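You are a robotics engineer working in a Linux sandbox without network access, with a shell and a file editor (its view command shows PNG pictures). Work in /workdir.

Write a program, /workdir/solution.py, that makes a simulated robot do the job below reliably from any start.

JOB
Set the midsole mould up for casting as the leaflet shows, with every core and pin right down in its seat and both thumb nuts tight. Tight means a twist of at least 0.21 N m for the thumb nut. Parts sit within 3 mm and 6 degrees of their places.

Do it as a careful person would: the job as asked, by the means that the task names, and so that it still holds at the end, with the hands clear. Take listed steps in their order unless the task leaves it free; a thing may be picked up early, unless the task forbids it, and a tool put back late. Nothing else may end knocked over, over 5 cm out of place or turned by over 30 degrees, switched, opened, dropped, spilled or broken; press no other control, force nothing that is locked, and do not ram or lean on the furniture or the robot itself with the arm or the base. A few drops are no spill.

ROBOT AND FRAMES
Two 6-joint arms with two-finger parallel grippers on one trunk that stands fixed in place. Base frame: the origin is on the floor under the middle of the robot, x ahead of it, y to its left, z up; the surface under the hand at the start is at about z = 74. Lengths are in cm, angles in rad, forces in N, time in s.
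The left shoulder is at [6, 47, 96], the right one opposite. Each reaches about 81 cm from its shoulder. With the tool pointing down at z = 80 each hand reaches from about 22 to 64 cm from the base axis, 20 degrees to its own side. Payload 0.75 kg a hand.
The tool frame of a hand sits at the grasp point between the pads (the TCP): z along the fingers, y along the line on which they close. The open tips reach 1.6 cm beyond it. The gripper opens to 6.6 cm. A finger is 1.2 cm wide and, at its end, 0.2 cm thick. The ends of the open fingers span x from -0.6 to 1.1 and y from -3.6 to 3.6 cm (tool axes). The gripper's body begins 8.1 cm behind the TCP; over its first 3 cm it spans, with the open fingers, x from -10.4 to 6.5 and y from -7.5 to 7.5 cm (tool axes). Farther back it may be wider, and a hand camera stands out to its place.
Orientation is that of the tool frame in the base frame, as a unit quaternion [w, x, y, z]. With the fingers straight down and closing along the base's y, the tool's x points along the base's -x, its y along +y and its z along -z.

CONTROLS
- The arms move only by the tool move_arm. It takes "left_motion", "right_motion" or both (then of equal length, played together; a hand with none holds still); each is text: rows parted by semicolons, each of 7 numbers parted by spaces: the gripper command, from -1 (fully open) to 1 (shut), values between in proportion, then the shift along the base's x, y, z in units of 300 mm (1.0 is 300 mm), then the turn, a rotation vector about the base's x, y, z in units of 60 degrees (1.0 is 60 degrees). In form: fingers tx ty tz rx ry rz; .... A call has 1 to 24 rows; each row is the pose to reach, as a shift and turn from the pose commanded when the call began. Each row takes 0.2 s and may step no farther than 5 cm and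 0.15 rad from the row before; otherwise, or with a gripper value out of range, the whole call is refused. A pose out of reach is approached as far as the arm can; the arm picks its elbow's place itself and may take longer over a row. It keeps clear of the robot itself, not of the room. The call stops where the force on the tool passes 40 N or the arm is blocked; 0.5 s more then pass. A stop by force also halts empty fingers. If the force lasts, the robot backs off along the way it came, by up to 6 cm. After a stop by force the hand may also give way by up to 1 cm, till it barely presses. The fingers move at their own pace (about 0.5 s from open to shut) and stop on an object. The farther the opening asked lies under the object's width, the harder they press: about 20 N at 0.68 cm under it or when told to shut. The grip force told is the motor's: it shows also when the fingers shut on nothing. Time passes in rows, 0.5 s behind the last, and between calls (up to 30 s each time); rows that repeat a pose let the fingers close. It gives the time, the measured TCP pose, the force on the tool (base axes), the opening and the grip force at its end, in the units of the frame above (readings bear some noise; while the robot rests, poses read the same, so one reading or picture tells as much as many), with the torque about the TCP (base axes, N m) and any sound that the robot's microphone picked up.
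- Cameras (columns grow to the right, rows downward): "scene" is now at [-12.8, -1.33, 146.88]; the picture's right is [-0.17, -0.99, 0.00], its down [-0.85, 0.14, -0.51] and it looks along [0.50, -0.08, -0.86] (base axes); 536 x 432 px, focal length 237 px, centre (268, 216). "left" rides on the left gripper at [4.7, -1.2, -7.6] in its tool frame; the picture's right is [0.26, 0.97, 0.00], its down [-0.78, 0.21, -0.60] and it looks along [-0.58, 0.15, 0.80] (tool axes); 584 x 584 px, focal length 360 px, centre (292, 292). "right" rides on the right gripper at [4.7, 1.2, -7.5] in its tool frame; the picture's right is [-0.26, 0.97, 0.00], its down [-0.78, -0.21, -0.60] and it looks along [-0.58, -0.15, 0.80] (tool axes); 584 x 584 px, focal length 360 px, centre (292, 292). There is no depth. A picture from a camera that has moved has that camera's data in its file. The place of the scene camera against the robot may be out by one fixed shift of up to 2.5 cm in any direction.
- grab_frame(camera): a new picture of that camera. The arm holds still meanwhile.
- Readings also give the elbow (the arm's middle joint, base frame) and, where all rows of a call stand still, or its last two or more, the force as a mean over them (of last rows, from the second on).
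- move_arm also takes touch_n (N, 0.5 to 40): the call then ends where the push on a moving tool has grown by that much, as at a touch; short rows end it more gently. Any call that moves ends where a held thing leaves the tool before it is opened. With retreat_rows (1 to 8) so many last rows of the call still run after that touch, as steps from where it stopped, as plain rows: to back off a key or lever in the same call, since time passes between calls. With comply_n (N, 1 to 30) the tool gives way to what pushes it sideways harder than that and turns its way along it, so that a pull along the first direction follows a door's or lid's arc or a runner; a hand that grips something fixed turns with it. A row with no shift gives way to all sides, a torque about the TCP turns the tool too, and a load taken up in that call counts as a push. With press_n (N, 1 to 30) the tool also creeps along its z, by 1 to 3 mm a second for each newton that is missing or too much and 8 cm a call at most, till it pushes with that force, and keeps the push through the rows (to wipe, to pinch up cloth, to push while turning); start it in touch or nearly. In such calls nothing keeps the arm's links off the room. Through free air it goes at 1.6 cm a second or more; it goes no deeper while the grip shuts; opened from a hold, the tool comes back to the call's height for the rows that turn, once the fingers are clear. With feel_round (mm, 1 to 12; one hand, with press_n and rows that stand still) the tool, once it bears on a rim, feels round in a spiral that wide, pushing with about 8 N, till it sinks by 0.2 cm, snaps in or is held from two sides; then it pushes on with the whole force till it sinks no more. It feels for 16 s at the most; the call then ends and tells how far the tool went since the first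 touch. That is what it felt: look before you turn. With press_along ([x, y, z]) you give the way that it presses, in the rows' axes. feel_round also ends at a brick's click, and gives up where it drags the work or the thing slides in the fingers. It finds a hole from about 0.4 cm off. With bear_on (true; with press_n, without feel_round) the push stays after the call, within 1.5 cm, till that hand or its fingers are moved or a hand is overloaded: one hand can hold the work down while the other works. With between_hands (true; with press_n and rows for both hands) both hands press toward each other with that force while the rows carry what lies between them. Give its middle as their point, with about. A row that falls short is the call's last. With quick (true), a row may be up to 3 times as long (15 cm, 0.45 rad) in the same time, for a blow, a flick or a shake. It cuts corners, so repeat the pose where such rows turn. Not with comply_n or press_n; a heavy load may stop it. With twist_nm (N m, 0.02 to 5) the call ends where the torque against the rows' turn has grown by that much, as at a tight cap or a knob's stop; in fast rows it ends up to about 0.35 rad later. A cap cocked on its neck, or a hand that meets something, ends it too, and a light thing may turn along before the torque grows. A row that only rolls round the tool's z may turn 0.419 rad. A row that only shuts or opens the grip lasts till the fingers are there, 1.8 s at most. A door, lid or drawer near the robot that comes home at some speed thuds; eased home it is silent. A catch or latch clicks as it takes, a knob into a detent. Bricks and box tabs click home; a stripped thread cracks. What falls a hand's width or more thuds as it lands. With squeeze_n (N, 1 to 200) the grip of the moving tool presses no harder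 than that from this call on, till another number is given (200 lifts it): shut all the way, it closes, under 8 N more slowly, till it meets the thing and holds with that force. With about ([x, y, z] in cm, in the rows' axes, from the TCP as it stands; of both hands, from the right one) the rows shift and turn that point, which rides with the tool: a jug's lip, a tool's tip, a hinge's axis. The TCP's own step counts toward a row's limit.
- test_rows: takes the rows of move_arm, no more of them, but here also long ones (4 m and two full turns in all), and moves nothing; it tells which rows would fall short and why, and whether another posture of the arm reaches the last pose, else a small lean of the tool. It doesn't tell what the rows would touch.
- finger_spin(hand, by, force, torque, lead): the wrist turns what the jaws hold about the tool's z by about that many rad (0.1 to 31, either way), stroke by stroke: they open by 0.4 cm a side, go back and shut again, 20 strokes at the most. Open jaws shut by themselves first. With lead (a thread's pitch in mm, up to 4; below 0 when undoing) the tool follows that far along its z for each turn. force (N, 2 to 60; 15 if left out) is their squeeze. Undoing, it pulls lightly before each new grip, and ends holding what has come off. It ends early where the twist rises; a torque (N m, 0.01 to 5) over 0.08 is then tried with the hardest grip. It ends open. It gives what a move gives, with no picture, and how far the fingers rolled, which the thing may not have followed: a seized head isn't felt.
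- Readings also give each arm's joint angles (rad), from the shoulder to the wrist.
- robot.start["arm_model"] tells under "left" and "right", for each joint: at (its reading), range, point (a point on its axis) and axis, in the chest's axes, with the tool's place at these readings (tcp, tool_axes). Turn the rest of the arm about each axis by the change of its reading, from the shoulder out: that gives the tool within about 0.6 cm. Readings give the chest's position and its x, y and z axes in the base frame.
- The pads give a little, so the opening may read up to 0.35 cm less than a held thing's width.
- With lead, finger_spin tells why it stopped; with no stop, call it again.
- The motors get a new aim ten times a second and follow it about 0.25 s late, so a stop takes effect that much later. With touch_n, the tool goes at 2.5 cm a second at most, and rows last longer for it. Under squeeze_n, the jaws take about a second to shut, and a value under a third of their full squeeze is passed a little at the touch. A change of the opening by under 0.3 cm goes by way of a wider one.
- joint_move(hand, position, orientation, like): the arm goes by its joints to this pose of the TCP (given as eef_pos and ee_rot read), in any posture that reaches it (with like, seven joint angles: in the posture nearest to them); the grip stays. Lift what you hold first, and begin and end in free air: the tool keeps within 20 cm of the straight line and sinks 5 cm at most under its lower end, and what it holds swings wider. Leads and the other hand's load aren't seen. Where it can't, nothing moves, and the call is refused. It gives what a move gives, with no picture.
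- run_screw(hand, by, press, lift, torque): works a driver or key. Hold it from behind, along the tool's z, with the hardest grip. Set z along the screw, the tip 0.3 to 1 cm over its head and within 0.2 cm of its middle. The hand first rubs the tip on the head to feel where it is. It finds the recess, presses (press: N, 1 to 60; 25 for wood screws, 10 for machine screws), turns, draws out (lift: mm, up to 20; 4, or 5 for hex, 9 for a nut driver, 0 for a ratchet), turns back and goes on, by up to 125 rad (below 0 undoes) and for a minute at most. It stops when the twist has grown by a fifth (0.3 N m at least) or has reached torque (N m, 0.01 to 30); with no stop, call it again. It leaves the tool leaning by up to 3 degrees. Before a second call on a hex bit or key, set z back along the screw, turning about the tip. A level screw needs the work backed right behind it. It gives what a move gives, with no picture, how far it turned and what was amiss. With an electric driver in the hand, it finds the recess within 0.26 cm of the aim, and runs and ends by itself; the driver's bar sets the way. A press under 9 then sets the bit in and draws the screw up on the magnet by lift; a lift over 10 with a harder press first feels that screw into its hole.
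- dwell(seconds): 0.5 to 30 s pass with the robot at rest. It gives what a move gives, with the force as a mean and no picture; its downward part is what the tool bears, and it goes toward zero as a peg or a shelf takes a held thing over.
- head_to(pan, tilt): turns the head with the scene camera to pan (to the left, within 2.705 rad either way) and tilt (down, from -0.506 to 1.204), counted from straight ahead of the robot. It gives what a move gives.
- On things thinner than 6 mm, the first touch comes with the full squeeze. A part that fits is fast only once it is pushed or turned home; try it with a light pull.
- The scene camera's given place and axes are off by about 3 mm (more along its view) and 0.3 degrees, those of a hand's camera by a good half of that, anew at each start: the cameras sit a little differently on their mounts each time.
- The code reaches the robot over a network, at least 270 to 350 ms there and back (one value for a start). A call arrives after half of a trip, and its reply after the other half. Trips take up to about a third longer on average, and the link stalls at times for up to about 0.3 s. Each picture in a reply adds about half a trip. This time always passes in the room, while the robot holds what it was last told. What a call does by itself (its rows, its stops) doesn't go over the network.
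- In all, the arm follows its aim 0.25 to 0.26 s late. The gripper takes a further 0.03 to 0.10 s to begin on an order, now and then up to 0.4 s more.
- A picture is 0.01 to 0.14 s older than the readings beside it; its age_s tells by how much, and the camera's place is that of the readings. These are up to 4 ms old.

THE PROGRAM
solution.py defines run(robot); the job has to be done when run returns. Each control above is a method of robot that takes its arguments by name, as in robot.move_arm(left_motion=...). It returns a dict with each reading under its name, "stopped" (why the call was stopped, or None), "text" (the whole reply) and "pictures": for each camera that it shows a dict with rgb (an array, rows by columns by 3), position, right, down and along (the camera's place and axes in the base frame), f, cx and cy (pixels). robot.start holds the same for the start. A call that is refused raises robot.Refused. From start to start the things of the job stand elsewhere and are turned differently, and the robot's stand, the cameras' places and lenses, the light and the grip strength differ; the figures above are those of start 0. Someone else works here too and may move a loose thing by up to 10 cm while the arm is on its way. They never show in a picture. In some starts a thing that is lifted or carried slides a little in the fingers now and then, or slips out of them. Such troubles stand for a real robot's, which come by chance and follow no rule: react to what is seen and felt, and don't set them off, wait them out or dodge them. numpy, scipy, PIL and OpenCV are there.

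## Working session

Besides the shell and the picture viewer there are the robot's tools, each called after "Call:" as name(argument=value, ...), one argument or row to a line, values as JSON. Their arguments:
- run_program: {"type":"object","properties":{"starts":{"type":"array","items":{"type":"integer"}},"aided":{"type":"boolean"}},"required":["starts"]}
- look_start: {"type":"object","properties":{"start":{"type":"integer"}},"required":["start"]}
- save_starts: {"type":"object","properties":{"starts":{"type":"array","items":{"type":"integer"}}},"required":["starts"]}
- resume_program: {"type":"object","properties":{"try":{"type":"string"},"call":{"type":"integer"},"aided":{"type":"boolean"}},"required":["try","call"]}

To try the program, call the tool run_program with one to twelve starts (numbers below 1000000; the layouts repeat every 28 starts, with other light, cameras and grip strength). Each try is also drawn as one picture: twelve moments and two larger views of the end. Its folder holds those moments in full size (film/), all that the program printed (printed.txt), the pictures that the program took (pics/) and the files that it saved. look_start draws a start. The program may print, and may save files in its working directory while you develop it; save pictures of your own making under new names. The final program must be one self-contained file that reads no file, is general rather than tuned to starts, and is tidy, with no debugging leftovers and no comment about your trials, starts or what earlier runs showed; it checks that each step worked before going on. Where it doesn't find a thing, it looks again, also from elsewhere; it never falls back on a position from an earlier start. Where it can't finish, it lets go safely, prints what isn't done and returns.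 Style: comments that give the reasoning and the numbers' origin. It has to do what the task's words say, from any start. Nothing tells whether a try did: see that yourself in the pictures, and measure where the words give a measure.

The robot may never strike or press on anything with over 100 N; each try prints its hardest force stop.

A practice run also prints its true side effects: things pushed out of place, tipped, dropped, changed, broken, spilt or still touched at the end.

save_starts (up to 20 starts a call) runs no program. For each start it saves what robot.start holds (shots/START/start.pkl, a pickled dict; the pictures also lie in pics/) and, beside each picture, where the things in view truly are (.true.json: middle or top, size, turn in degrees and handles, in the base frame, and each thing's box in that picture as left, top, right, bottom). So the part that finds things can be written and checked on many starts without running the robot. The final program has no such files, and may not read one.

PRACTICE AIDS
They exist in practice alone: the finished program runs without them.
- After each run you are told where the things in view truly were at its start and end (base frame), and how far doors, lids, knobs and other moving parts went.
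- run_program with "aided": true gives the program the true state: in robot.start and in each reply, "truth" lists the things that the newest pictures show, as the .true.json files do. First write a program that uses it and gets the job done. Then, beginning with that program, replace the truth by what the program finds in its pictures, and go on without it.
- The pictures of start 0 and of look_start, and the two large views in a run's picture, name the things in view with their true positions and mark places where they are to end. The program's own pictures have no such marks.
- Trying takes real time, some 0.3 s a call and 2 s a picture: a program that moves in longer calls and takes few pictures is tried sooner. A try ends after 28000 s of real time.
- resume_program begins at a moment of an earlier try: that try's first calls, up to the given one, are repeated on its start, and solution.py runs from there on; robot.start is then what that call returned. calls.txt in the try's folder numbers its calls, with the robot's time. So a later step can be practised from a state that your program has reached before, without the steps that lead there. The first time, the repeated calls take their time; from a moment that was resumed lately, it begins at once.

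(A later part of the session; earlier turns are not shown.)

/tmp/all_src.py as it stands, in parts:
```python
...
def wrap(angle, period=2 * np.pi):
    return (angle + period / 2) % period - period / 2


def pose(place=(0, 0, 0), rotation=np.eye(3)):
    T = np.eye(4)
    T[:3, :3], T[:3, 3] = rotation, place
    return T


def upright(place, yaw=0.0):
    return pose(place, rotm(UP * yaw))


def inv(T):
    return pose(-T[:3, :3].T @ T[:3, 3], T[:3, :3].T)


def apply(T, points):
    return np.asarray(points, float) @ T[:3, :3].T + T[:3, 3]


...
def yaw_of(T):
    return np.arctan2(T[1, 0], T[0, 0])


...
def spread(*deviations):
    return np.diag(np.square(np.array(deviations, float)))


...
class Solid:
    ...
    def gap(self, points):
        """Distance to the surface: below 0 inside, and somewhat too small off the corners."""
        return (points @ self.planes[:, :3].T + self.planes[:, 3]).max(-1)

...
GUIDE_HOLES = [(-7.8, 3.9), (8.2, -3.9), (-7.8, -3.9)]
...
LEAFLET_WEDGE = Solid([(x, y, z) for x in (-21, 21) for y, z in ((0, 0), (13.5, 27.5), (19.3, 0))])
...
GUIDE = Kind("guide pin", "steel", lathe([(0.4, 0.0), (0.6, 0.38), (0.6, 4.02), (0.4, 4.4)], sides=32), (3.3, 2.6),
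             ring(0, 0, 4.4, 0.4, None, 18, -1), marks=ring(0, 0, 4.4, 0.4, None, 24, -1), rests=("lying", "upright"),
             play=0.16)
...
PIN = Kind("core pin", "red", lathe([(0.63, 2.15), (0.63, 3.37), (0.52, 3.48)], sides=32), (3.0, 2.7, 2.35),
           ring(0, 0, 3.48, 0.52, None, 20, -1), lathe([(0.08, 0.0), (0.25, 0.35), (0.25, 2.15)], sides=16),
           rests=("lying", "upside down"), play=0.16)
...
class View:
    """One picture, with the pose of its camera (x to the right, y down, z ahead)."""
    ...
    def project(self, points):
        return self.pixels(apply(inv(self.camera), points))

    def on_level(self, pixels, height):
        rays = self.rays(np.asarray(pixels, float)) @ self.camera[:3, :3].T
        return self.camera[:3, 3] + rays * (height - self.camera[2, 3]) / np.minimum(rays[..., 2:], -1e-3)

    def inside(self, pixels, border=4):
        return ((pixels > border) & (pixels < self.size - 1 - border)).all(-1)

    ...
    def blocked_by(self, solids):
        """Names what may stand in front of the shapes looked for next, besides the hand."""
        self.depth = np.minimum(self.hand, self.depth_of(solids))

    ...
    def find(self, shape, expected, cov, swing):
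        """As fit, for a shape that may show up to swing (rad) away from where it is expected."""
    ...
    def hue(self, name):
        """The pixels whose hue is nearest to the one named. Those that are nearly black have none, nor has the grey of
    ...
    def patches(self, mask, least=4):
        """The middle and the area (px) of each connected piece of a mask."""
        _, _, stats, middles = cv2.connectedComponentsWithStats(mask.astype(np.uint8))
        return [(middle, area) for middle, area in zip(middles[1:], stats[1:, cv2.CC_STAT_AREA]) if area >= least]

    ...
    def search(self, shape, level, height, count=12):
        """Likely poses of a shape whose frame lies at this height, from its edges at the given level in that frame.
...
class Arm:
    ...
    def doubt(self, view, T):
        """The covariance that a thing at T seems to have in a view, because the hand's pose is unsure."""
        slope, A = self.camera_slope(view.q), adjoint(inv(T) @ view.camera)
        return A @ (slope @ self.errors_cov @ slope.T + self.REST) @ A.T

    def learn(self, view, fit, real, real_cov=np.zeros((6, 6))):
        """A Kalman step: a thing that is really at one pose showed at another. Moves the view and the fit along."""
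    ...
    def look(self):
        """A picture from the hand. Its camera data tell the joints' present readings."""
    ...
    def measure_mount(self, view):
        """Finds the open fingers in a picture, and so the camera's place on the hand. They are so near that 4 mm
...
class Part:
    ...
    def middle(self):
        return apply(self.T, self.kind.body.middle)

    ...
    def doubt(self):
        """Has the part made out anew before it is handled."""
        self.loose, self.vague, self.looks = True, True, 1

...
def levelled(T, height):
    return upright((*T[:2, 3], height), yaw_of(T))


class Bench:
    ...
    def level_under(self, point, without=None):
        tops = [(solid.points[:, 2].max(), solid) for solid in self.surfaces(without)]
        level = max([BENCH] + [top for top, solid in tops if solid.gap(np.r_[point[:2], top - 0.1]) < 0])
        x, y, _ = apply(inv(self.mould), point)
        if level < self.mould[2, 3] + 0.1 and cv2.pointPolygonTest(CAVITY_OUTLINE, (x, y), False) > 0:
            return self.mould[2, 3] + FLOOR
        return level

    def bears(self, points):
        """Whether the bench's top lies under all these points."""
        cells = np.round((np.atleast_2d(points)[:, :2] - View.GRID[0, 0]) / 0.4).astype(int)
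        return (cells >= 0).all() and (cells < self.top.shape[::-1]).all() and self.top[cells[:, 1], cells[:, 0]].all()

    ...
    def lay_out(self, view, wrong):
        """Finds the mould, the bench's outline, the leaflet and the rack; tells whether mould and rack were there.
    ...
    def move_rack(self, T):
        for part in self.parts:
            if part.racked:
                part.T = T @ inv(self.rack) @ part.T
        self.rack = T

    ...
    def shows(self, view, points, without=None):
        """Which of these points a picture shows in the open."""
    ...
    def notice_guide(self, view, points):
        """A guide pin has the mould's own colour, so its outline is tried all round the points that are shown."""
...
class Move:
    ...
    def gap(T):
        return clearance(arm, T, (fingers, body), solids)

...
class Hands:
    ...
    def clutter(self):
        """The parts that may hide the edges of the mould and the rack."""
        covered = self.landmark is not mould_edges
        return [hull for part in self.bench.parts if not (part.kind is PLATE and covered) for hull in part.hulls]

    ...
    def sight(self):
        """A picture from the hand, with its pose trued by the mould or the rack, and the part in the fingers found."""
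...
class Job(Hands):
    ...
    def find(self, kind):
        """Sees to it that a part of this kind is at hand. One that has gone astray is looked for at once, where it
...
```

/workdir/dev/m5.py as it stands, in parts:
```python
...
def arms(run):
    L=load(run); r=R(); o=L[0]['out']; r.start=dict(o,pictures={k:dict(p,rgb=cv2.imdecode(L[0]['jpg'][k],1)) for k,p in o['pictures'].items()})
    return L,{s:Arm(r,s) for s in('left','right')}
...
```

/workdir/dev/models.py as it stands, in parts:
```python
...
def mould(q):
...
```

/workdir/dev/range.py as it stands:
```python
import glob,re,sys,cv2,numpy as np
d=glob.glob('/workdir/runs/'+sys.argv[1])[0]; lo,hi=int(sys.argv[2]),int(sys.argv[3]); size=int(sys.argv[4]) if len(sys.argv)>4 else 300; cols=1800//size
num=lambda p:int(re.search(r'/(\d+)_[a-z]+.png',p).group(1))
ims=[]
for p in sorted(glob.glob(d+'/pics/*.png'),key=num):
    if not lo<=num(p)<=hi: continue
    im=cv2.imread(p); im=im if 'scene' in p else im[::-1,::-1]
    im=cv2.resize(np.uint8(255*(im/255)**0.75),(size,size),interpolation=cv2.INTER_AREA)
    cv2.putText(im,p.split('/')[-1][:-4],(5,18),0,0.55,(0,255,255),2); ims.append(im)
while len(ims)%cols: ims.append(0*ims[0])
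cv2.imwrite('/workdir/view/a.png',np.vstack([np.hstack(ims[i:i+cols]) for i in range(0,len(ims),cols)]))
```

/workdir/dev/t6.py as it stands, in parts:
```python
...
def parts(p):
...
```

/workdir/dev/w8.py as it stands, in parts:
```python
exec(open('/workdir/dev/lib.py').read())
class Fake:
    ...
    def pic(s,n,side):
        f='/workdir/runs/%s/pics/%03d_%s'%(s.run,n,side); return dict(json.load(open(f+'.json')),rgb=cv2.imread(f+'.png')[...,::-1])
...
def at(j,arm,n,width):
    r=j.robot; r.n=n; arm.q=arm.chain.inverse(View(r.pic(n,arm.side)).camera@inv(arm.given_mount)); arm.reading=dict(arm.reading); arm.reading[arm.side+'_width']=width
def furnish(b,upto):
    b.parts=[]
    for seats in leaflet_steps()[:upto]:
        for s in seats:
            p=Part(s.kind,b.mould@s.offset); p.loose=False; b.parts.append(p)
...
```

View /workdir/view/r2.png

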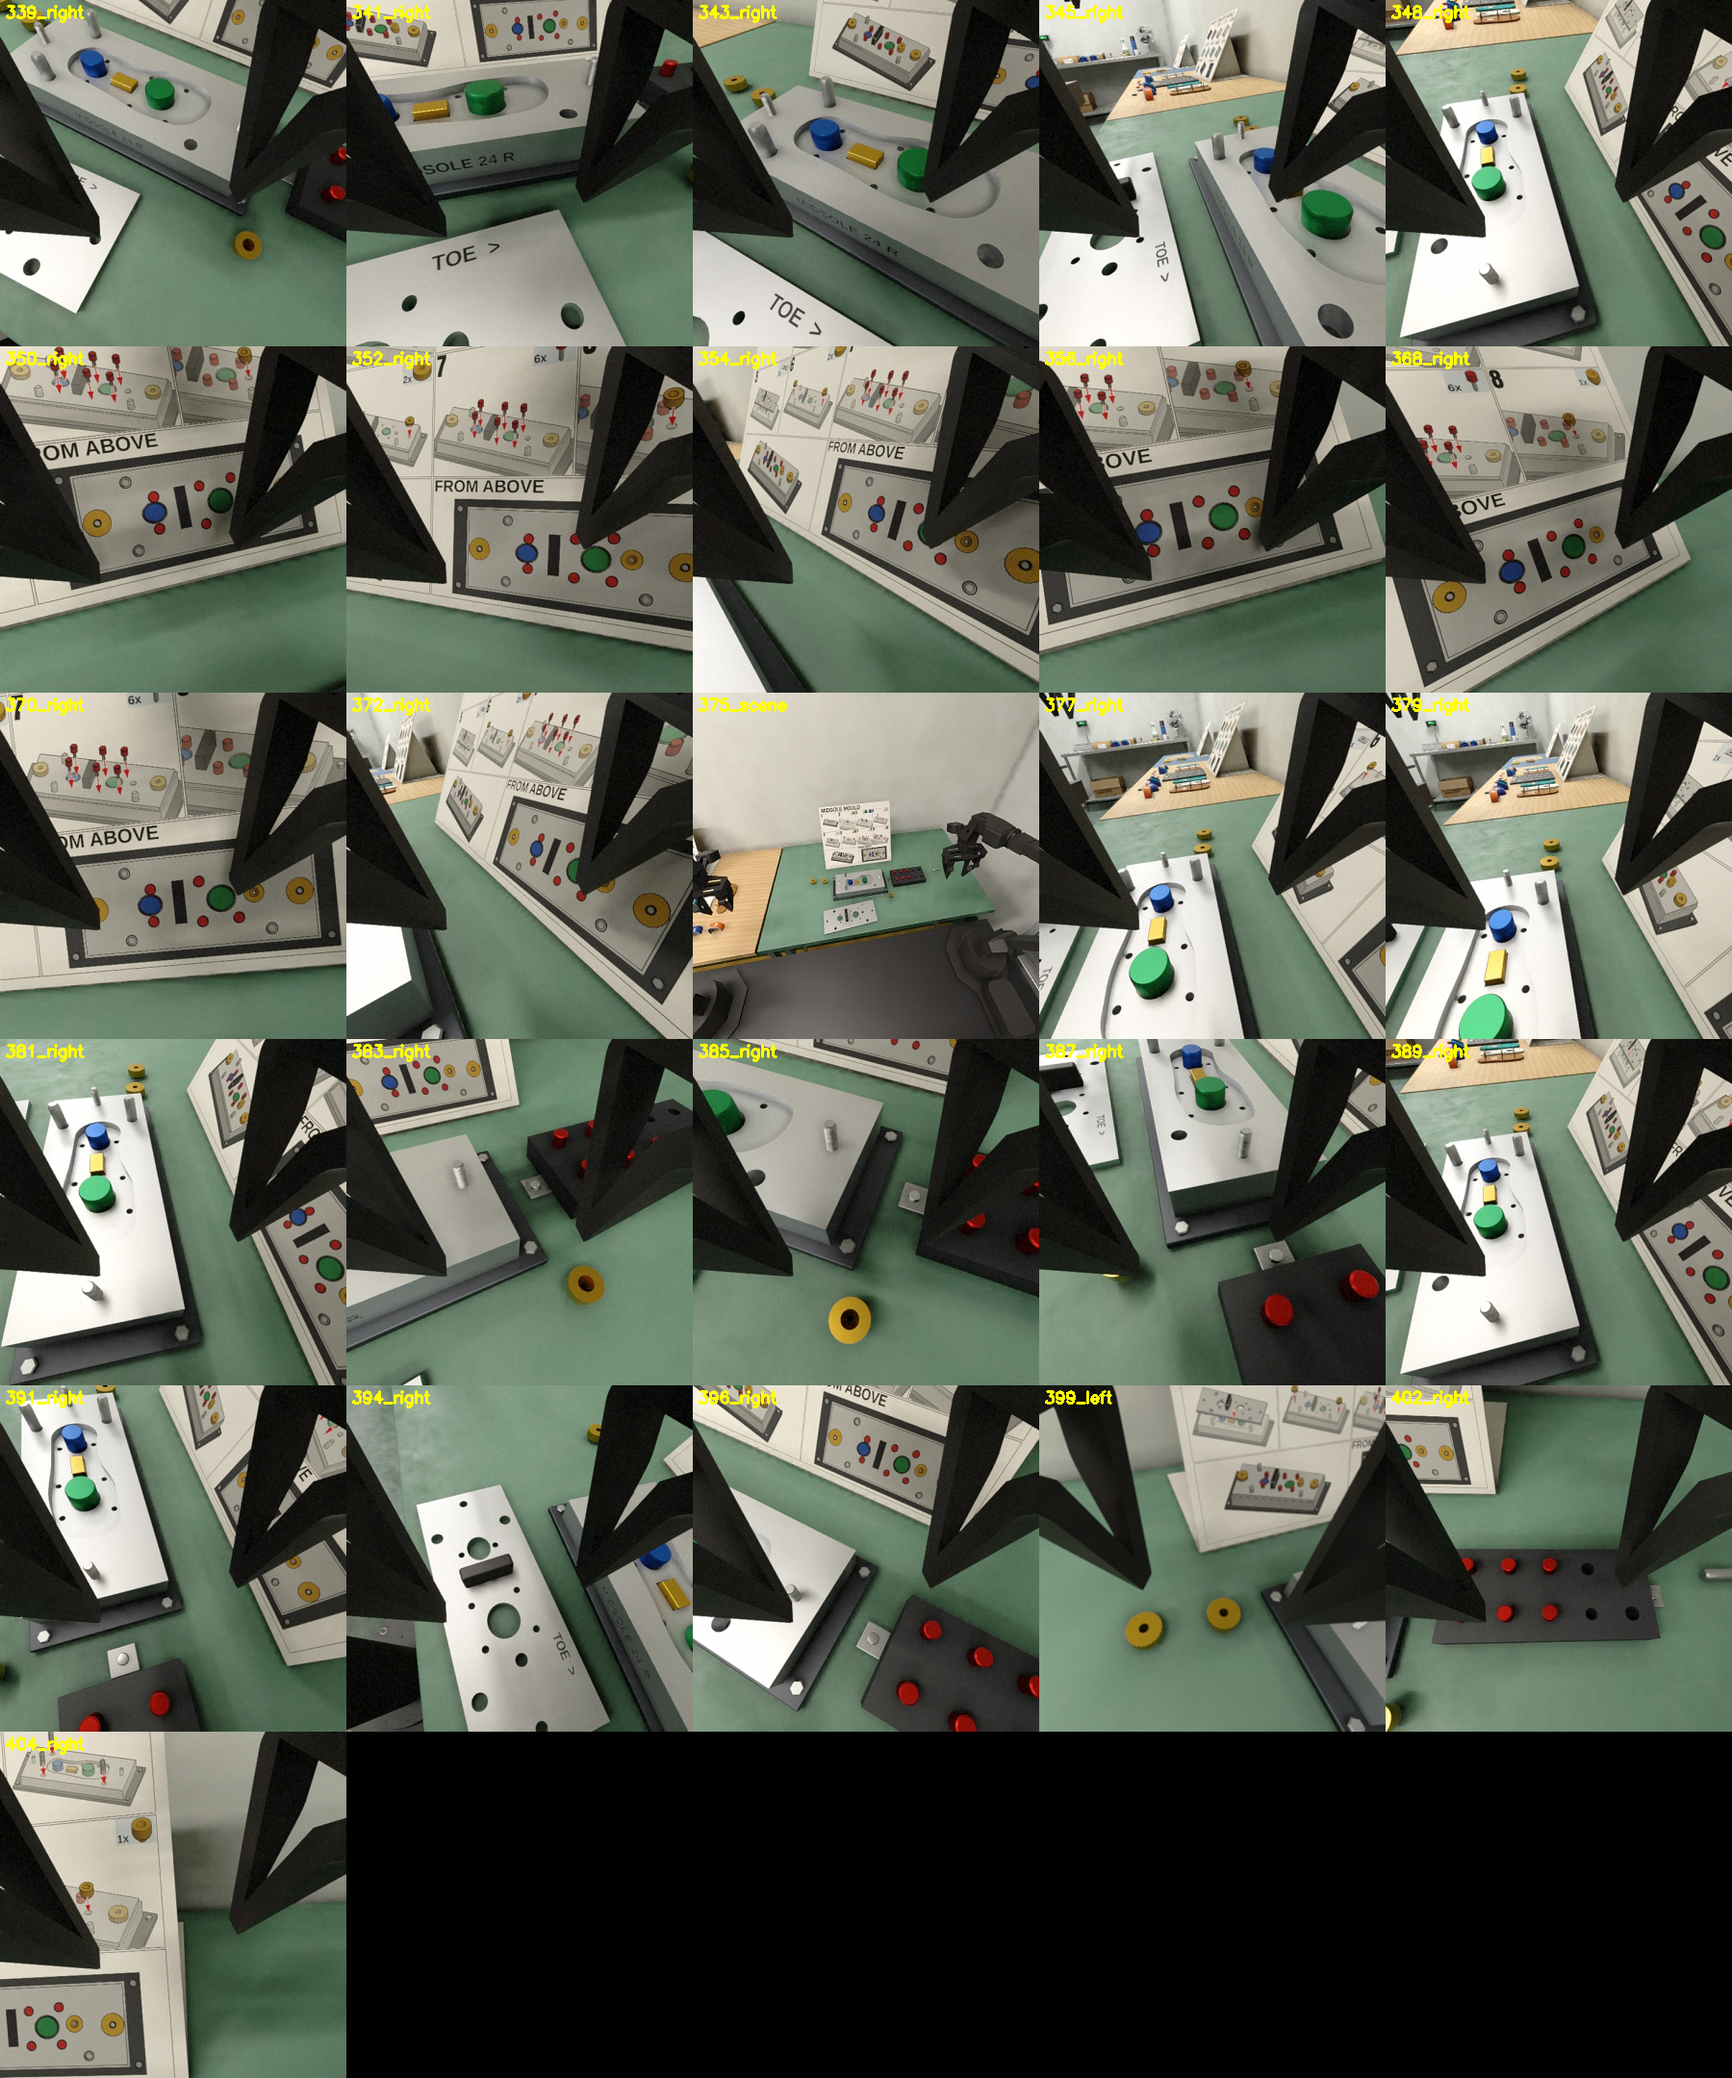

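```bash
cd /workdir; cat dev/lib.py; cat src/30_vision.py
```

```text
import glob,pickle,json,sys
_src=''.join(open(f).read() for f in sorted(glob.glob('/workdir/src/*.py')))
import os; open('/tmp/all_src%d.py'%os.getpid(),'w').write(_src); os.replace('/tmp/all_src%d.py'%os.getpid(),'/tmp/all_src.py')
exec(compile(_src,'/tmp/all_src.py','exec'))
np.set_printoptions(precision=3,suppress=True,linewidth=200)
def overlay(v,items,crop=None,sc=2,gamma=0.7):
    """items: (shape,T) ; returns upright BGR"""
    im=cv2.resize(np.uint8(255*(np.clip(v.rgb[...,::-1],0,255)/255)**gamma),None,fx=sc,fy=sc,interpolation=cv2.INTER_CUBIC); allp=[]
    for shape,T in items:
        M=inv(v.camera)@T; t=shape(inv(M)[:3,3]); px,n,d=v.lay(M,t); ok=(d>2)&v.inside(px)&v.in_sight(px,d)
        if ok.sum()==0: continue
        off,w=v.seek(t[ok],px[ok],n[ok],d[ok],2.5,0.9); allp.append(px[ok])
        for u,o,ww in zip(px[ok],off,w): cv2.circle(im,tuple(((u+0.5)*sc*4-2).astype(int)),4,(0,255,0) if abs(o)<1.3 and ww>0.023 else (255,0,255),-1,shift=2)
    if crop and allp:
        c=(np.vstack(allp).min(0)+np.vstack(allp).max(0))/2*sc; im=cv2.getRectSubPix(im,(crop,crop),tuple(map(float,c)))
    return im[::-1,::-1].copy()
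def sheet(ims,cols,out='/workdir/view/a.png'):
    ims=list(ims)
    while len(ims)%cols: ims.append(0*ims[0])
    cv2.imwrite(out,np.vstack([np.hstack(ims[i:i+cols]) for i in range(0,len(ims),cols)]))
def load(run):
    return pickle.load(open(sorted(glob.glob('/workdir/runs/'+run+'*'))[0]+'/log.pkl','rb'))
def view_of(e,camera=None):
    k,p=next(iter(e['out']['pictures'].items())); v=View(dict(p,rgb=cv2.imdecode(e['jpg'][k],1)))
    if camera is not None: v.camera=camera
    return v
def zoom(v,p,half=2.4,size=300,gamma=0.7,marks=()):
    c=v.project(np.array(p,float)); r=half*v.f/apply(inv(v.camera),p)[2]; s=size/(2*r)
    A=np.array([[-s,0,size/2+s*c[0]],[0,-s,size/2+s*c[1]]])
    im=cv2.warpAffine(np.uint8(255*(np.clip(v.rgb[...,::-1],0,255)/255)**gamma),A,(size,size),flags=cv2.INTER_CUBIC)
    for P,col in marks:
        for u in v.project(P): cv2.circle(im,tuple(((A@np.r_[u,1])*4).astype(int)),4,col,-1,shift=2)
    return im
def scatter(x,y,title='',size=280,c=None):
    im=np.full((size,size,3),255,np.uint8); x=np.array(x); y=np.array(y); lx,hx,ly,hy=x.min(),x.max()+1e-9,y.min(),y.max()+1e-9
    P=lambda a,b:(int(10+(a-lx)/(hx-lx)*(size-20)),int(size-15-(b-ly)/(hy-ly)*(size-45)))
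    cv2.line(im,P(0,ly),P(0,hy),(200,200,200)); cv2.line(im,P(lx,0),P(hx,0),(200,200,200))
    for i,(a,b) in enumerate(zip(x,y)):
        s=i/len(x) if c is None else c[i]; cv2.circle(im,P(a,b),2,(int(255*(1-s)),0,int(255*s)),-1)
    cv2.putText(im,title,(2,12),0,0.42,(0,0,0)); cv2.putText(im,'x %.1f..%.1f y %.2f..%.2f'%(lx,hx,ly,hy),(2,size-3),0,0.4,(0,90,0)); return im
def state(name):
    K={k.name:k for k in COLOURED+[GUIDE,PLATE]+list(LUMPS.values())}
    class U(pickle.Unpickler):
        def persistent_load(self,p): return None if p[0]=='robot' else K[p[1]] if p[0]=='kind' else K[p[1]].edges
        def find_class(self,m,n): return globals()[n] if m in('__main__','builtins') and n in globals() else super().find_class(m,n)
    return U(open('/tmp/state/%s.pkl'%name,'rb')).load()
_state=state
def state(name):
    j=_state(name)
    for p in j.bench.parts: p.__dict__.setdefault('missed',[])
    return j
KINDS={k.name:k for k in COLOURED+[GUIDE,PLATE]+list(LUMPS.values())}
def recs(run):
    d=sorted(glob.glob('/workdir/runs/'+run))[0]; R,top=pickle.load(open(d+'/rec.pkl','rb')); return R,top,pickle.load(open(d+'/log.pkl','rb'))
def bench_of(r,top):
    b=Bench(); b.mould,b.rack,b.leaflet,b.top=r['mould'],r['rack'],r['leaflet'],top
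    for n,T,loose,vague in r['parts']:
        p=Part(KINDS[n],T,vague); p.loose=loose; b.parts.append(p)
    return b
def rview(L,r):
    e=L[r['n']]; v=view_of(e,r['camera'])
    if 'hand' in r: v.hand=v.depth=r['hand'].astype(np.float32)
    elif 'depth' in e: v.hand=v.depth=e['depth'].astype(np.float32)
    return v
def truth(L,n,name,p):
    for e in L[n::-1]:
        T=e['out'].get('truth'); T=T['things'] if isinstance(T,dict) else T
        got=[t for t in T or [] if t['name']==name]
        if got: return min(got,key=lambda t:np.linalg.norm(np.array(t['centre'])-p))


# ---------------------------------------------------------------- fitting shapes to pictures

class Fit:
    """A shape's pose as found in a picture, how many edge points were matched, and how many were in sight. The score
    tells rival fits apart; info is what the picture tells of a twist in the shape's frame (an inverse covariance)."""

    def __init__(self, T, count=0.0, in_sight=0.0, score=0.0, info=None):
        self.T, self.count, self.in_sight, self.score, self.info = T, count, in_sight, score, info
        self.share = count / max(in_sight, 1.0)


class View:
    """One picture, with the pose of its camera (x to the right, y down, z ahead)."""

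    CELL = 3                # px; coarseness of the map of what stands in the way
    NARROW = ((4, 1.0), (2.5, 0.9), (2.5, 0.9))          # rounds of (search reach, blur), px
    WIDE = ((14, 2.5), (8, 1.8), (5, 1.2)) + NARROW[1:]

    def __init__(self, picture):
        self.rgb = picture["rgb"].astype(np.float32)
        self.f = picture["f"]
        self.centre = np.array([picture["cx"], picture["cy"]]) - 0.5
        self.size = np.array(self.rgb.shape[1::-1])
        axes = np.array([picture["right"], picture["down"], picture["along"]]).T
        self.camera = pose(picture["position"], Rotation.from_matrix(axes).as_matrix())
        self.blurs, self.hues = {}, None
        u, v = np.meshgrid(*(np.arange(1, n + 1, self.CELL) for n in self.size))
        self.cells = self.rays(np.dstack([u, v]))
        self.hand = np.full(u.shape, 1e3, np.float32)
        self.depth = self.hand

    def rays(self, pixels):
        flat = (pixels - self.centre) / self.f
        return np.concatenate([flat, np.ones(flat.shape[:-1] + (1,))], -1)

    def pixels(self, points):
        """Where points given in the camera's frame show."""
        return points[..., :2] / np.maximum(points[..., 2:], 0.5) * self.f + self.centre

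    def project(self, points):
        return self.pixels(apply(inv(self.camera), points))

    def on_level(self, pixels, height):
        rays = self.rays(np.asarray(pixels, float)) @ self.camera[:3, :3].T
        return self.camera[:3, 3] + rays * (height - self.camera[2, 3]) / np.minimum(rays[..., 2:], -1e-3)

    def inside(self, pixels, border=4):
        return ((pixels > border) & (pixels < self.size - 1 - border)).all(-1)

    def depth_of(self, solids):
        """The depth at which the solids begin, cell by cell and widened by one cell."""
        depth = np.full(self.hand.shape, 1e3, np.float32)
        for solid in solids:
            solid = solid.at(inv(self.camera))
            window = np.s_[:, :]
            if solid.points[:, 2].max() < 0.5:
                continue
            if solid.points[:, 2].min() > 0.5:
                cells = self.pixels(solid.points) / self.CELL
                low, high = np.maximum(cells.min(0), 0).astype(int), np.maximum(cells.max(0) + 2, 0).astype(int)
                window = np.s_[low[1]:high[1], low[0]:high[0]]
            if depth[window].size:
                depth[window] = np.minimum(depth[window], solid.hit(np.zeros(3), self.cells[window]))
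        return cv2.erode(depth, np.ones((3, 3)))

    def blocked_by(self, solids):
        """Names what may stand in front of the shapes looked for next, besides the hand."""
        self.depth = np.minimum(self.hand, self.depth_of(solids))

    def in_sight(self, pixels, depth):
        cell = np.clip(pixels / self.CELL, 0, np.array(self.depth.shape[::-1]) - 1).astype(int)
        return self.depth[cell[..., 1], cell[..., 0]] > depth - 0.1

    def blurred(self, sigma):
        if sigma not in self.blurs:
            self.blurs[sigma] = cv2.GaussianBlur(self.rgb, (0, 0), sigma)
        return self.blurs[sigma]

    def colours(self, pixels, sigma):
        return cv2.remap(self.blurred(sigma), pixels.astype(np.float32), None, cv2.INTER_LINEAR,
                         borderMode=cv2.BORDER_REPLICATE)

    def lay(self, M, table):
        """Pixels, unit normals (toward the stronger side) and depths of the edges of a shape at M in the camera."""
        points = apply(M, table[:, :3])
        pixels = self.pixels(points)
        along, toward = (self.pixels(points + 0.01 * table[:, k:k + 3] @ M[:3, :3].T) - pixels for k in (3, 6))
        normals = unit(np.c_[-along[:, 1], along[:, 0]])
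        return pixels, normals * np.sign((toward * normals).sum(1))[:, None], points[:, 2]

    def seek(self, table, pixels, normals, depth, reach, sigma):
        """Searches across each edge for a step of its colour. Gives the step's distance and its contrast."""
        pitch = max(0.5, sigma / 2)
        count = int(reach / pitch) + 2
        offsets = np.arange(-count, count + 1) * pitch
        track = pixels[:, None] + offsets[:, None] * normals[:, None]
        beside = 1.5 * max(sigma, 1) * np.c_[-normals[:, 1], normals[:, 0]][:, None]
        rgb = sum(self.colours(track + k * beside, sigma) for k in (-1, 0, 1)) / 3
        level = np.einsum("nkc,nc->nk", rgb, table[:, 9:12])
        rise = (level[:, 2:] - level[:, :-2]) * (sigma + 0.6) / (2 * pitch)
        rise = np.where(table[:, 13:] > 0, np.abs(rise), rise)
        # A step counts against the brightness around it, so that dim pictures do as well as bright ones.
        contrast = rise / (rgb[:, 1:-1].mean(-1) + 25)
        peak = np.zeros(rise.shape, bool)
        peak[:, 1:-1] = (rise[:, 1:-1] >= rise[:, :-2]) & (rise[:, 1:-1] > rise[:, 2:])
        contrast = np.maximum(contrast, 0) * (peak & self.in_sight(track[:, 1:-1], depth[:, None]))
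        offsets = offsets[1:-1]
        liking = contrast / (contrast + 0.06) * np.exp(-0.5 * (offsets / (0.8 * reach)) ** 2)
        rows, best = np.arange(len(table)), np.clip(liking.argmax(1), 1, len(offsets) - 2)
        before, top, after = (rise[rows, best + k] for k in (-1, 0, 1))
        fraction = np.clip(0.5 * (before - after) / np.minimum(before - 2 * top + after, -1e-6), -0.5, 0.5)
        # Mere shading rises just as much some pixels to either side.
        shading = np.minimum(*(rise[rows, np.clip(best + k, 0, len(offsets) - 1)] for k in (-5, 5)))
        sharp = np.clip(1 - shading / np.maximum(top, 1e-6), 0, 1)
        return offsets[best] + pitch * fraction, contrast[rows, best] * sharp

    def sightings(self, shape, T, reach, sigma):
        """The edge points of a shape at T that are in sight: their table, and in the picture their normals, where
        they were found and with what contrast."""
        M = inv(self.camera) @ T
        table = shape(inv(M)[:3, 3])
        pixels, normals, depth = self.lay(M, table)
        seen = (depth > 2) & self.inside(pixels) & self.in_sight(pixels, depth)
        if seen.sum() < 10:
            return []
        offset, contrast = self.seek(table[seen], pixels[seen], normals[seen], depth[seen], reach, sigma)
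        return [(self, table[seen], normals[seen], pixels[seen] + offset[:, None] * normals[seen], contrast)]

    def misses(self, T, table, normals, found):
        """How far edge points were found from where they would show at T, and how a twist of T changes that."""
        M = inv(self.camera) @ T
        points = apply(M, table[:, :3])
        slope = np.c_[normals, -(normals * points[:, :2]).sum(1) / points[:, 2]] * self.f / points[:, 2:] @ M[:3, :3]
        return np.c_[((found - self.pixels(points)) * normals).sum(1), slope, np.cross(table[:, :3], slope)]

    def fit(self, shape, expected, cov, start=None, rounds=WIDE, others=()):
        """Moves a shape until its edges lie on those of this picture and of any others. shape(eye) gives its edges
        as seen from a place in its own frame; expected and cov say what is known of its pose beforehand."""
        T, prior = expected if start is None else start, np.linalg.inv(cov)
        for reach, sigma in rounds:
            seen = [sighting for view in (self, *others) for sighting in view.sightings(shape, T, reach, sigma)]
            if not seen:
                return Fit(T)
            weights = np.concatenate([table[:, 12] for _, table, *_ in seen])
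            contrast = np.concatenate([contrast for *_, contrast in seen])
            # Grain alone makes contrasts of about 0.008.
            strength, scale = np.clip((contrast - 0.008) / 0.05, 0, 1) * weights, max(0.7, reach / 4)
            for _ in range(5):
                rows = np.vstack([view.misses(T, *points) for view, *points, _ in seen])
                miss, jacobian = rows[:, 0], rows[:, 1:]
                # Neighbouring points err alike, so each counts as if it were twice as noisy as the scale.
                weight = strength / (1 + (miss / scale) ** 2) ** 2 / (2 * scale) ** 2
                info = jacobian.T @ (jacobian * weight[:, None])
                pull = jacobian.T @ (weight * miss) - prior @ untwist(inv(expected) @ T)
                T = T @ twist(np.linalg.solve(info + prior, pull))
        matched = np.abs(miss) < 1.3
        score = (matched * contrast / (contrast + 0.1) - 0.2) @ weights
        return Fit(T, strength @ matched, weights.sum(), score, info)

    def match(self, table, poses, sigma):
        """How well the edges lie on steps of their colour, for each of many poses."""
        M = inv(self.camera) @ poses
        points = np.einsum("kij,nj->kni", M[:, :3, :3], table[:, :3]) + M[:, None, :3, 3]
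        pixels = self.pixels(points)
        along, toward = (self.pixels(points + 0.01 * np.einsum("kij,nj->kni", M[:, :3, :3], table[:, k:k + 3]))
                         - pixels for k in (3, 6))
        normals = unit(np.dstack([-along[..., 1], along[..., 0]]))
        normals *= np.sign((toward * normals).sum(-1))[..., None] * sigma
        strong, weak = self.colours(pixels + normals, sigma), self.colours(pixels - normals, sigma)
        rise = ((strong - weak) * table[:, 9:12]).sum(-1) / ((strong + weak).mean(-1) / 2 + 25)
        rise = np.where(table[:, 13] > 0, np.abs(rise), rise)
        seen = self.inside(pixels) & self.in_sight(pixels, points[..., 2])
        return (rise / (np.abs(rise) + 0.15) * seen) @ table[:, 12] / table[:, 12].sum()

    def best_of(self, shape, poses, sigma, count, unlike, others=()):
        """The few poses that match best and differ from each other by at least so many cm."""
        poses, score = np.array(poses), 0.0
        for view in (self, *others):
            table = shape(apply(inv(poses[len(poses) // 2]), view.camera[:3, 3]))
            table = table[::max(1, len(table) // 160)]
            score += np.concatenate([view.match(table, poses[k:k + 1000], sigma) for k in range(0, len(poses), 1000)])
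        corners = np.einsum("kij,nj->kni", poses[:, :3, :3], table[::8, :3]) + poses[:, None, :3, 3]
        chosen = []
        for _ in range(count):
            best = score.argmax()
            chosen.append(poses[best])
            score = np.where(np.linalg.norm(corners - corners[best], axis=-1).max(1) < unlike, -1, score)
        return chosen

    def best_fit(self, shape, expected, cov, starts, rounds=WIDE):
        return max((self.fit(shape, expected, cov, start, rounds) for start in starts), key=lambda fit: fit.score)

    def find(self, shape, expected, cov, swing):
        """As fit, for a shape that may show up to swing (rad) away from where it is expected."""
        steps = np.arange(-swing, swing + 1e-6, 0.014)
        turns = [(a, b, c) for a in steps for b in steps for c in np.arange(-0.08, 0.09, 0.04)]
        poses = np.tile(np.eye(4), (len(turns), 1, 1))
        poses[:, :3, :3] = Rotation.from_rotvec(turns).as_matrix()
        poses = self.camera @ poses @ inv(self.camera) @ expected
        return self.best_fit(shape, expected, cov, [expected] + self.best_of(shape, poses, 3.5, 6, 1.0))

    def in_fingers(self, kind, tool, gripped):
        """Fits the part in the fingers, and tells whether it has slid between the pads. Where it was gripped is
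        known better than one picture can tell, so that is given up only for a clearly better fit."""
        pivot = pose(TIP - 0.4 * UP)
        expected, A = tool @ gripped, adjoint(inv(gripped) @ pivot)
        firm = A @ spread(0.08, 0.05, 0.08, 0.01, 0.015, 0.02) @ A.T
        fit = self.fit(kind.edges, expected, firm, rounds=self.WIDE[1:])
        steps = np.arange(-0.96, 1.0, 0.12)
        shifts = np.array([pose((x, 0, z)) for x in steps for z in steps])
        leans = np.array([pivot @ twist((0, 0, 0, 0, lean, 0)) @ inv(pivot) for lean in np.arange(-0.48, 0.5, 0.12)])
        poses = (tool @ shifts[:, None] @ leans @ gripped).reshape(-1, 4, 4)
        blur, rounds = (3.0, self.WIDE) if kind is PLATE else (1.0, self.WIDE[2:])
        slid = self.best_fit(kind.edges, expected, A @ spread(0.4, 0.06, 0.4, 0.015, 0.15, 0.03) @ A.T,
                             [expected] + self.best_of(kind.edges, poses, blur, 8, 0.15), rounds)
        return (slid, True) if slid.score > fit.score + 0.06 * fit.in_sight + 1 else (fit, False)

    def oval_yaw(self, kind, T):
        """The turn of an upright oval core; None if too little of it shows. Its length and width differ by only a
        millimetre, and its walls mirror the bench, so this goes by the rim of its top face alone. The rim is found
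        in linear light, where blur doesn't shift it, and not where the chamfer shows under 3 px wide."""
        light = cv2.GaussianBlur((self.rgb / 255) ** 2.2, (0, 0), 0.6)
        table = ring(0, 0, kind.height, *kind.rim[:, :2].max(0), 120)
        offsets, rows = np.arange(-3.5, 3.51, 0.25), np.arange(len(table))
        for reach in (2.0, 1.5, 1.2):
            M, rim = inv(self.camera) @ T, table[:, :3]
            pixels, normals, depth = self.lay(M, table)

            def shown(shift):
                return ((self.pixels(apply(M, rim + shift)) - pixels) * normals).sum(1)

            track, beside = pixels[:, None] + offsets[:, None] * normals[:, None], normals[:, None, ::-1] * (-1, 1)
            profile = sum(cv2.remap(light, np.float32(track + k * beside), None, cv2.INTER_CUBIC)
                          for k in (-1, 0, 1)) / 3
            step = profile[:, 20:25].mean(1) - profile[:, 4:9].mean(1)
            rise = ((profile[:, 2:] - profile[:, :-2]) * unit(step)[:, None]).sum(-1)
            best = np.clip((rise * (np.abs(offsets[1:-1]) <= reach)).argmax(1), 1, len(offsets) - 4)
            before, top, after = (rise[rows, best + k] for k in (-1, 0, 1))
            fraction = np.clip(0.5 * (before - after) / np.minimum(before - 2 * top + after, -1e-9), -0.5, 0.5)
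            miss = offsets[best + 1] + 0.25 * fraction
            contrast = np.linalg.norm(step, axis=1) / (profile.mean((1, 2)) + 0.006)
            chamfer, seen = shown(0.11 * table[:, 6:9] - 0.23 * UP), self.inside(pixels) & self.in_sight(pixels, depth)
            if seen.mean() < 0.85:
                return None
            strength = (seen * (top >= np.maximum(before, after)) * contrast ** 2 / (contrast ** 2 + 1.5) *
                        np.where((chamfer < 0) | (chamfer > 3), 1.0, 0.03))
            # The unknowns: shifts in x and y, the turn, the size, and a slight stretch along the line of sight.
            flat, ahead = rim * (1, 1, 0), unit(inv(M)[:3, 3] * (1, 1, 0))
            motions = [*np.eye(3)[:2], np.cross(UP, flat), flat, np.outer(flat @ ahead, ahead)]
            jacobian, x = np.column_stack([100 * shown(0.01 * motion) for motion in motions]), np.zeros(5)
            for _ in range(6):
                weight = 4 * strength / (1 + ((miss - jacobian @ x) / 0.35) ** 2)
                info = jacobian.T @ (jacobian * weight[:, None]) + np.linalg.inv(spread(0.3, 0.3, 1.0, 0.02, 0.002))
                x = np.linalg.solve(info, jacobian.T @ (weight * miss))
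            T = T @ upright((x[0], x[1], 0), x[2])
            table[:, :2] *= 1 + x[3]
        return yaw_of(T)

    # ---- colours

    def hue(self, name):
        """The pixels whose hue is nearest to the one named. Those that are nearly black have none, nor has the grey of
        the rack and the mould's base, which is far darker than the bench."""
        if self.hues is None:
            light = np.log(self.blurred(0.9) + 6)
            ratios = light[..., None, ::2] - light[..., None, 1:2]
            self.hues = np.square(ratios - np.float32(list(HUES.values()))).sum(-1).argmin(-1)
            self.hues[light.max(-1) < np.log(32)] = -1
            light, bench = light.mean(-1), self.hue("bench")
            self.hues[self.hue("steel") & (light < light[bench].sum() / (bench.sum() + 1) - 0.5)] = -1
        return self.hues == list(HUES).index(name)

    def patches(self, mask, least=4):
        """The middle and the area (px) of each connected piece of a mask."""
        _, _, stats, middles = cv2.connectedComponentsWithStats(mask.astype(np.uint8))
        return [(middle, area) for middle, area in zip(middles[1:], stats[1:, cv2.CC_STAT_AREA]) if area >= least]

    def cover(self, solids):
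        """The pixels that the solids take up."""
        mask = np.zeros(self.rgb.shape[:2], np.uint8)
        for solid in solids:
            points = apply(inv(self.camera), solid.points)
            if points[:, 2].min() > 0.5:
                cv2.fillConvexPoly(mask, cv2.convexHull((8 * self.pixels(points)).astype(np.int32)), 1, shift=3)
        return mask > 0

    # ---- the whole bench, from above

    GRID = np.dstack(np.meshgrid(np.arange(10, 95, 0.4), np.arange(-75, 75, 0.4)))

    def from_above(self, image, height):
        pixels = self.project(np.dstack([self.GRID, np.full(self.GRID.shape[:2], height)]))
        return cv2.remap(image, pixels.astype(np.float32), None, cv2.INTER_LINEAR, borderMode=cv2.BORDER_REPLICATE)

    def search(self, shape, level, height, count=12):
        """Likely poses of a shape whose frame lies at this height, from its edges at the given level in that frame.
        They are laid over the view from above in all places and at all turns."""
        table = shape(np.array([0, 0, 1e3]))
        table = table[np.abs(table[:, 2] - level) < 0.01]
        light = np.log(self.from_above(self.blurred(0.8) @ np.float32(GREY), height + level) + 20)
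        slopes = np.dstack(np.gradient(cv2.GaussianBlur(light, (0, 0), 1.0))[::-1])
        slopes /= np.linalg.norm(slopes, axis=-1, keepdims=True) + 0.04
        yaws, scores = np.arange(0, 2 * np.pi, np.pi / 45), []
        for yaw in yaws:
            turned, kernel = edges_at(upright((0, 0, 0), yaw), table), np.zeros((121, 121, 2), np.float32)
            x, y = (turned[:, :2] / 0.4 + 60.5).astype(int).T
            np.add.at(kernel, (y, x), unit(turned[:, 6:8]))
            scores.append(sum(cv2.filter2D(slopes[..., k], -1, kernel[..., k]) for k in (0, 1)))
        scores, poses = np.array(scores), []
        best, turn = scores.max(0), scores.argmax(0)
        for _ in range(count):
            cell = np.unravel_index(best.argmax(), best.shape)
            poses.append(upright((*self.GRID[cell], height), yaws[turn[cell]]))
            best[np.linalg.norm(self.GRID - self.GRID[cell], axis=-1) < 3] = -np.inf
        return poses
```

```bash
cd /workdir; cat > dev/w9.py <<'E'
exec(open('/workdir/dev/lib.py').read())
exec(''.join(open('/workdir/dev/w8.py').readlines()[1:13]))
import re,time
RUN='044_start545'
r=Fake(RUN,545); j=Job(r); b=j.bench
b.lay_out(View(r.pic(5,'scene')),[])
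if abs(wrap(yaw_of(b.mould)+np.pi/2))>1: b.mould=b.mould@upright((0,0,0),np.pi)
print(b.mould[:3,3],np.degrees(yaw_of(b.mould)),b.rack[:3,3],b.leaflet[:3,3],np.degrees(yaw_of(b.leaflet)))
arm=j.arm=j.arms[0]; good=0
for n in (8,10,13):
    at(j,arm,n,6.59); v=arm.look()
    if not arm.mounted: arm.measure_mount(v)
    v.blocked_by(j.clutter()); f=v.find(j.landmark,b.mould,arm.doubt(v,b.mould),0.03 if good else 0.14); good+=1
    print(n,round(f.share,2),round(f.count)); arm.learn(v,f,b.mould)
arm.calibrated=True
at(j,arm,16,6.59); v=j.sight(); v.blocked_by([]); loose=spread(1,1,0.03,0.001,0.001,0.03)
f=v.find(rack_edges,b.rack,arm.doubt(v,b.rack)+loose,0.1); print('rack',f.share,f.count); arm.learn(v,f,b.rack,loose); b.move_rack(levelled(f.T,b.rack[2,3])); b.rack_known=True
keep=[p for p in b.parts if p.kind is PIN]; furnish(b,3); b.parts+=keep
for pl in GUIDE_HOLES:
    T=b.mould@pose((*pl,-1.8))
    if T[1,3]>b.mould[1,3]: p=Part(GUIDE,T); p.loose=False; b.parts.append(p)
POINTS=np.array([(x,y,b.level_under(np.array([x,y,0.0]))+1.0) for x,y in View.GRID[::8,::8][b.top[::8,::8]] if min(np.linalg.norm(a.chain.shoulder[:2]-(x,y)) for a in j.arms)<72])
POINTS=POINTS[LEAFLET_WEDGE.at(b.leaflet).gap(POINTS)>0]
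def V(n):
    at(j,arm,n,6.59); return j.sight()
if __name__=='__main__' and len(sys.argv)==1:
    v=V(216); m=v.hue('steel'); ps=[p for p in v.patches(m,300)]; print([(p[0].round(),p[1],v.on_level(p[0],74.5).round(1)) for p in ps])
    P=min((v.on_level(p[0],74.5) for p in ps),key=lambda q:np.linalg.norm(q-(51.2,-55.4,74.6))); print('pin',P,b.bears(P),len(POINTS))
    print(POINTS[np.linalg.norm((POINTS-P)[:,:2],axis=1)<4])
    for f in sorted(glob.glob('/workdir/runs/%s/pics/*_right.png'%RUN)):
        n=int(re.search(r'(\d+)_right',f).group(1))
        if n<199: continue
        v0=View(r.pic(n,'right')); px=v0.project(P)
        if not v0.inside(px,-30) or np.linalg.norm(v0.camera[:3,3]-P)>35 or apply(inv(v0.camera),P)[2]<3: continue
        v=V(n); done=b.shows(v,POINTS)&(np.linalg.norm(POINTS-v.camera[:3,3],axis=1)<30); k=len(b.parts); t=time.time()
        b.notice_guide(v,POINTS[done])
        print(n,v.project(P).round(),b.shows(v,P[None]),done.sum(),(done&(np.linalg.norm((POINTS-P)[:,:2],axis=1)<2.3)).sum(),[p.middle.round(1) for p in b.parts[k:]],round(time.time()-t,1)); b.parts=b.parts[:k]
E
time python3 dev/w9.py
```

```text
Traceback (most recent call last):
  File "/workdir/dev/w9.py", line 2, in <module>
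    exec(''.join(open('/workdir/dev/w8.py').readlines()[1:13]))
    ~~~~^^^^^^^^^^^^^^^^^^^^^^^^^^^^^^^^^^^^^^^^^^^^^^^^^^^^^^^
  File "<string>", line 12
    for s in seats:
                   ^
IndentationError: expected an indented block after 'for' statement on line 12

real	0m0.629s
user	0m0.625s
sys	0m0.071s
```

```bash
cd /workdir; grep -n "LEAFLET\|RACK_\|HUES\|steel" -A1 src/00_head.py src/20_shapes.py src/25_parts.py | head -120; python3 dev/range.py 044_start545 690 720 360; ls dev | tr '\n' ' '; ls /tmp/state 2>/dev/null | tr '\n' ' '; nproc
```

```text
src/20_shapes.py:57:LEAFLET_WEDGE = Solid([(x, y, z) for x in (-21, 21) for y, z in ((0, 0), (13.5, 27.5), (19.3, 0))])
src/20_shapes.py:58:LEAFLET_EDGES = np.vstack([line((-21, 0, 0), (21, 0, 0), UP, 40),
src/20_shapes.py-59-                           line((-21, 13.5, 27.5), (21, 13.5, 27.5), -UP, 20, weight=0.5)] +
--
src/25_parts.py:36:        steel = self.hue == "steel"
src/25_parts.py:37:        outline, stem = self.body.outline(eye, self.colour, either=steel), np.zeros((0, 14))
src/25_parts.py-38-        if self.stem is not None:
src/25_parts.py:39:            # A red pin's stem is of bare steel.
src/25_parts.py-40-            stem = self.stem.outline(eye, GREY if self.hue == "red" else self.colour, either=self.hue == "red")
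--
src/25_parts.py:58:        rim[:, 9:12], rim[:, 13] = np.where(crease[:, None], 0.5, self.colour), crease | steel
src/25_parts.py-59-        rim[:, 12] = 0.6
--
src/25_parts.py:91:GUIDE = Kind("guide pin", "steel", lathe([(0.4, 0.0), (0.6, 0.38), (0.6, 4.02), (0.4, 4.4)], sides=32), (3.3, 2.6),
src/25_parts.py-92-             ring(0, 0, 4.4, 0.4, None, 18, -1), marks=ring(0, 0, 4.4, 0.4, None, 24, -1), rests=("lying", "upright"),
--
src/25_parts.py:94:PLATE = Plate("cover plate", "steel", PLATE_HANDLE, (2.3,), stem=PLATE_SLAB, period=2 * np.pi, play=0.22)
src/25_parts.py-95-NUT = Kind("thumb nut", "brass", lathe([(1.465, 0.5), (1.465, 1.5)]), (1.15, 0.85),
--
src/25_parts.py:112:RACK_HEIGHT = 2.4
src/25_parts.py:113:RACK_BLOCK = box((-9.8, 9.8), (-4.4, 4.4), (-RACK_HEIGHT, 0.0))
src/25_parts.py:114:RACK_TABS = box((-11.8, 11.8), (-1.0, 1.0), (-RACK_HEIGHT, -1.7))
src/25_parts.py:115:RACK_PLACES = ([(PIN, (x, y, -PIN.neck)) for x in (-7.6, -3.8, 0.0) for y in (-2.2, 2.2)] +
src/25_parts.py-116-               [(GUIDE, (x, y, -1.6)) for x, y in ((7.6, -2.2), (7.6, 2.2), (3.8, 2.2))])
src/25_parts.py:117:RACK_TOP = frame((-9.8, 9.8), (-4.4, 4.4), 0, 0.4)
src/25_parts.py:118:RACK_CREASE = frame((-9.8, 9.8), (-4.4, 4.4), 0, 0.4, -1, weight=0.5)
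src/25_parts.py:119:RACK_FOOT = frame((-9.8, 9.8), (-4.4, 4.4), -RACK_HEIGHT, 0.5, weight=0.7)
src/25_parts.py:120:RACK_HOLE = ring(3.8, -2.2, 0, 0.55, count=24)
src/25_parts.py-121-
--
src/25_parts.py:124:    return np.vstack([facing(RACK_TOP, eye, -0.01), facing(RACK_FOOT, eye, 2.0), facing(RACK_CREASE, eye, -2.0),
src/25_parts.py:125:                      RACK_HOLE])
a10.py a3.py a4.py a5.py a6.py a7.py a8.py a9.py ar1.py ar2.py ar3.py ar4.py ar5.py archonly.py b1.py b2.py b3.py b4.py b5.py b6.py b7.py b8.py ba.py ba1.py ba2.py ba3.py base0.py build.py c1.py c2.py calls.py cock.py col.py cores.py ctx.sh dbg.py e1.py e2.py e3.py e4.py e5.py e6.py e7.py e8.py e9.py ed.py endchk.py er1.py er2.py er3.py err.pkl f1.py f2.py g1.py g2.py g3.py g4.py g5.py g6.py g7.py h1.py j1.py j2.py j3.py j4.py j5.py k1.py kin.py lastpics.py lib.py m1.py m2.py m3.py m5.py m6.py models.py mont.py mould.json mv.py o1.py o2.py o3.py o4.py o5.py o6.py ov1.py p1.py p2.py p3.py p4.py plate.json q1.py q2.py q3.py q4.py r1.py r2.py range.py rec.py rec2.py rp.py s1.py s2.py seatpics.py spy.py st.py t1.py t2.py t3.py t4.py t4b.py t5.py t6.py t7.py trk.py unused.py v1.py v2.py v3.py w1.py w2.py w3.py w4.py w5.py w6.py w7.py w8.py w9.py where.py x0.py x1.py x2.py x3.py x4.py x5.py x6.py x7.py x8.py y1.py y2.py y3.py z1.py 027_start12_808.pkl 027_start12_989.pkl 027_start20_664.pkl 027_start26_209.pkl 027_start26_211.pkl 027_start26_213.pkl 027_start26_217.pkl 027_start26_219.pkl 027_start26_221.pkl 027_start26_240.pkl 027_start26_259.pkl 027_start26_261.pkl 027_start26_39.pkl 027_start27_765.pkl 027_start8_1008.pkl 027_start8_331.pkl 027_start8_928.pkl 027_start8_975.pkl 2
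```

```bash
cd /workdir; sed -i 's/readlines()\[1:13\]/readlines()[1:14]/' dev/w9.py; time python3 dev/w9.py
```

```text
[47.991 -6.767 77.8  ] -89.99333432166951 [ 48.685 -36.236  76.4  ] [61.831 -8.059 74.   ] -90.23256195290718
8 0.99 357
10 0.99 313
13 0.99 302
rack 0.9757767197358259 123.72848806250273
[(array([103., 118.]), np.int32(4798), array([ 50.9, -55.3,  74.5])), (array([309., 266.]), np.int32(1906), array([ 48.4, -47.1,  74.5])), (array([442., 410.]), np.int32(25506), array([ 47.2, -35.6,  74.5])), (array([347., 331.]), np.int32(415), array([ 48.8, -43.3,  74.5])), (array([407., 517.]), np.int32(1467), array([ 53.7, -25.2,  74.5])), (array([256., 562.]), np.int32(8056), array([ 67.8, -24.7,  74.5])), (array([544., 575.]), np.int32(1258), array([47.9, -8.1, 74.5]))]
pin [ 50.925 -55.278  74.5  ] True 543
[[ 51.6 -59.   75. ]
 [ 48.4 -55.8  75. ]
 [ 51.6 -55.8  75. ]
 [ 54.8 -55.8  75. ]
 [ 48.4 -52.6  75. ]
 [ 51.6 -52.6  75. ]]
200 [137. 345.] [False] 41 0 [] 3.3
202 [  2. 273.] [False] 47 0 [] 3.5
207 [ 69. 284.] [ True] 53 1 [array([ 46.1, -43. ,  77.6])] 4.0
209 [145. 307.] [False] 53 0 [array([ 46.2, -43.3,  77.7])] 3.9
211 [178. 316.] [False] 42 0 [] 3.5
213 [102. 281.] [False] 44 0 [array([ 46.3, -43.3,  77.2])] 3.4
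216 [103. 118.] [ True] 45 1 [array([ 50.7, -55. ,  74.6])] 3.6
220 [172. 288.] [False] 34 0 [] 2.7
226 [176. 299.] [False] 34 0 [] 2.7
286 [ 12. 268.] [False] 57 0 [] 4.3
291 [169. 335.] [False] 52 0 [] 3.9
402 [ 13. 266.] [False] 57 0 [] 4.3
406 [172. 334.] [False] 54 0 [array([ 46.9, -46.4,  77. ])] 4.1
408 [270. 385.] [ True] 36 1 [array([ 50.9, -55.5,  74.5])] 2.8
410 [148. 376.] [False] 46 0 [] 3.6
413 [ 62. 233.] [ True] 36 1 [array([ 50.9, -53.8,  74.3])] 3.2
566 [ 14. 268.] [False] 57 0 [] 4.2
570 [169. 332.] [False] 53 0 [] 4.0
661 [ 33. 310.] [ True] 54 0 [] 4.0
664 [ 15. 267.] [False] 57 0 [] 4.3
680 [172. 332.] [False] 55 0 [] 4.2
701 [362. 505.] [ True] 44 0 [array([ 47.4, -45.4,  75.4])] 3.3
703 [319. 323.] [ True] 54 1 [array([ 51. , -55.1,  74.3])] 4.3
707 [510. 436.] [ True] 37 0 [] 2.9
709 [474. 232.] [False] 55 0 [] 4.5
715 [621. 151.] [False] 41 0 [] 3.7
real	1m46.104s
user	1m46.115s
sys	0m0.328s
```

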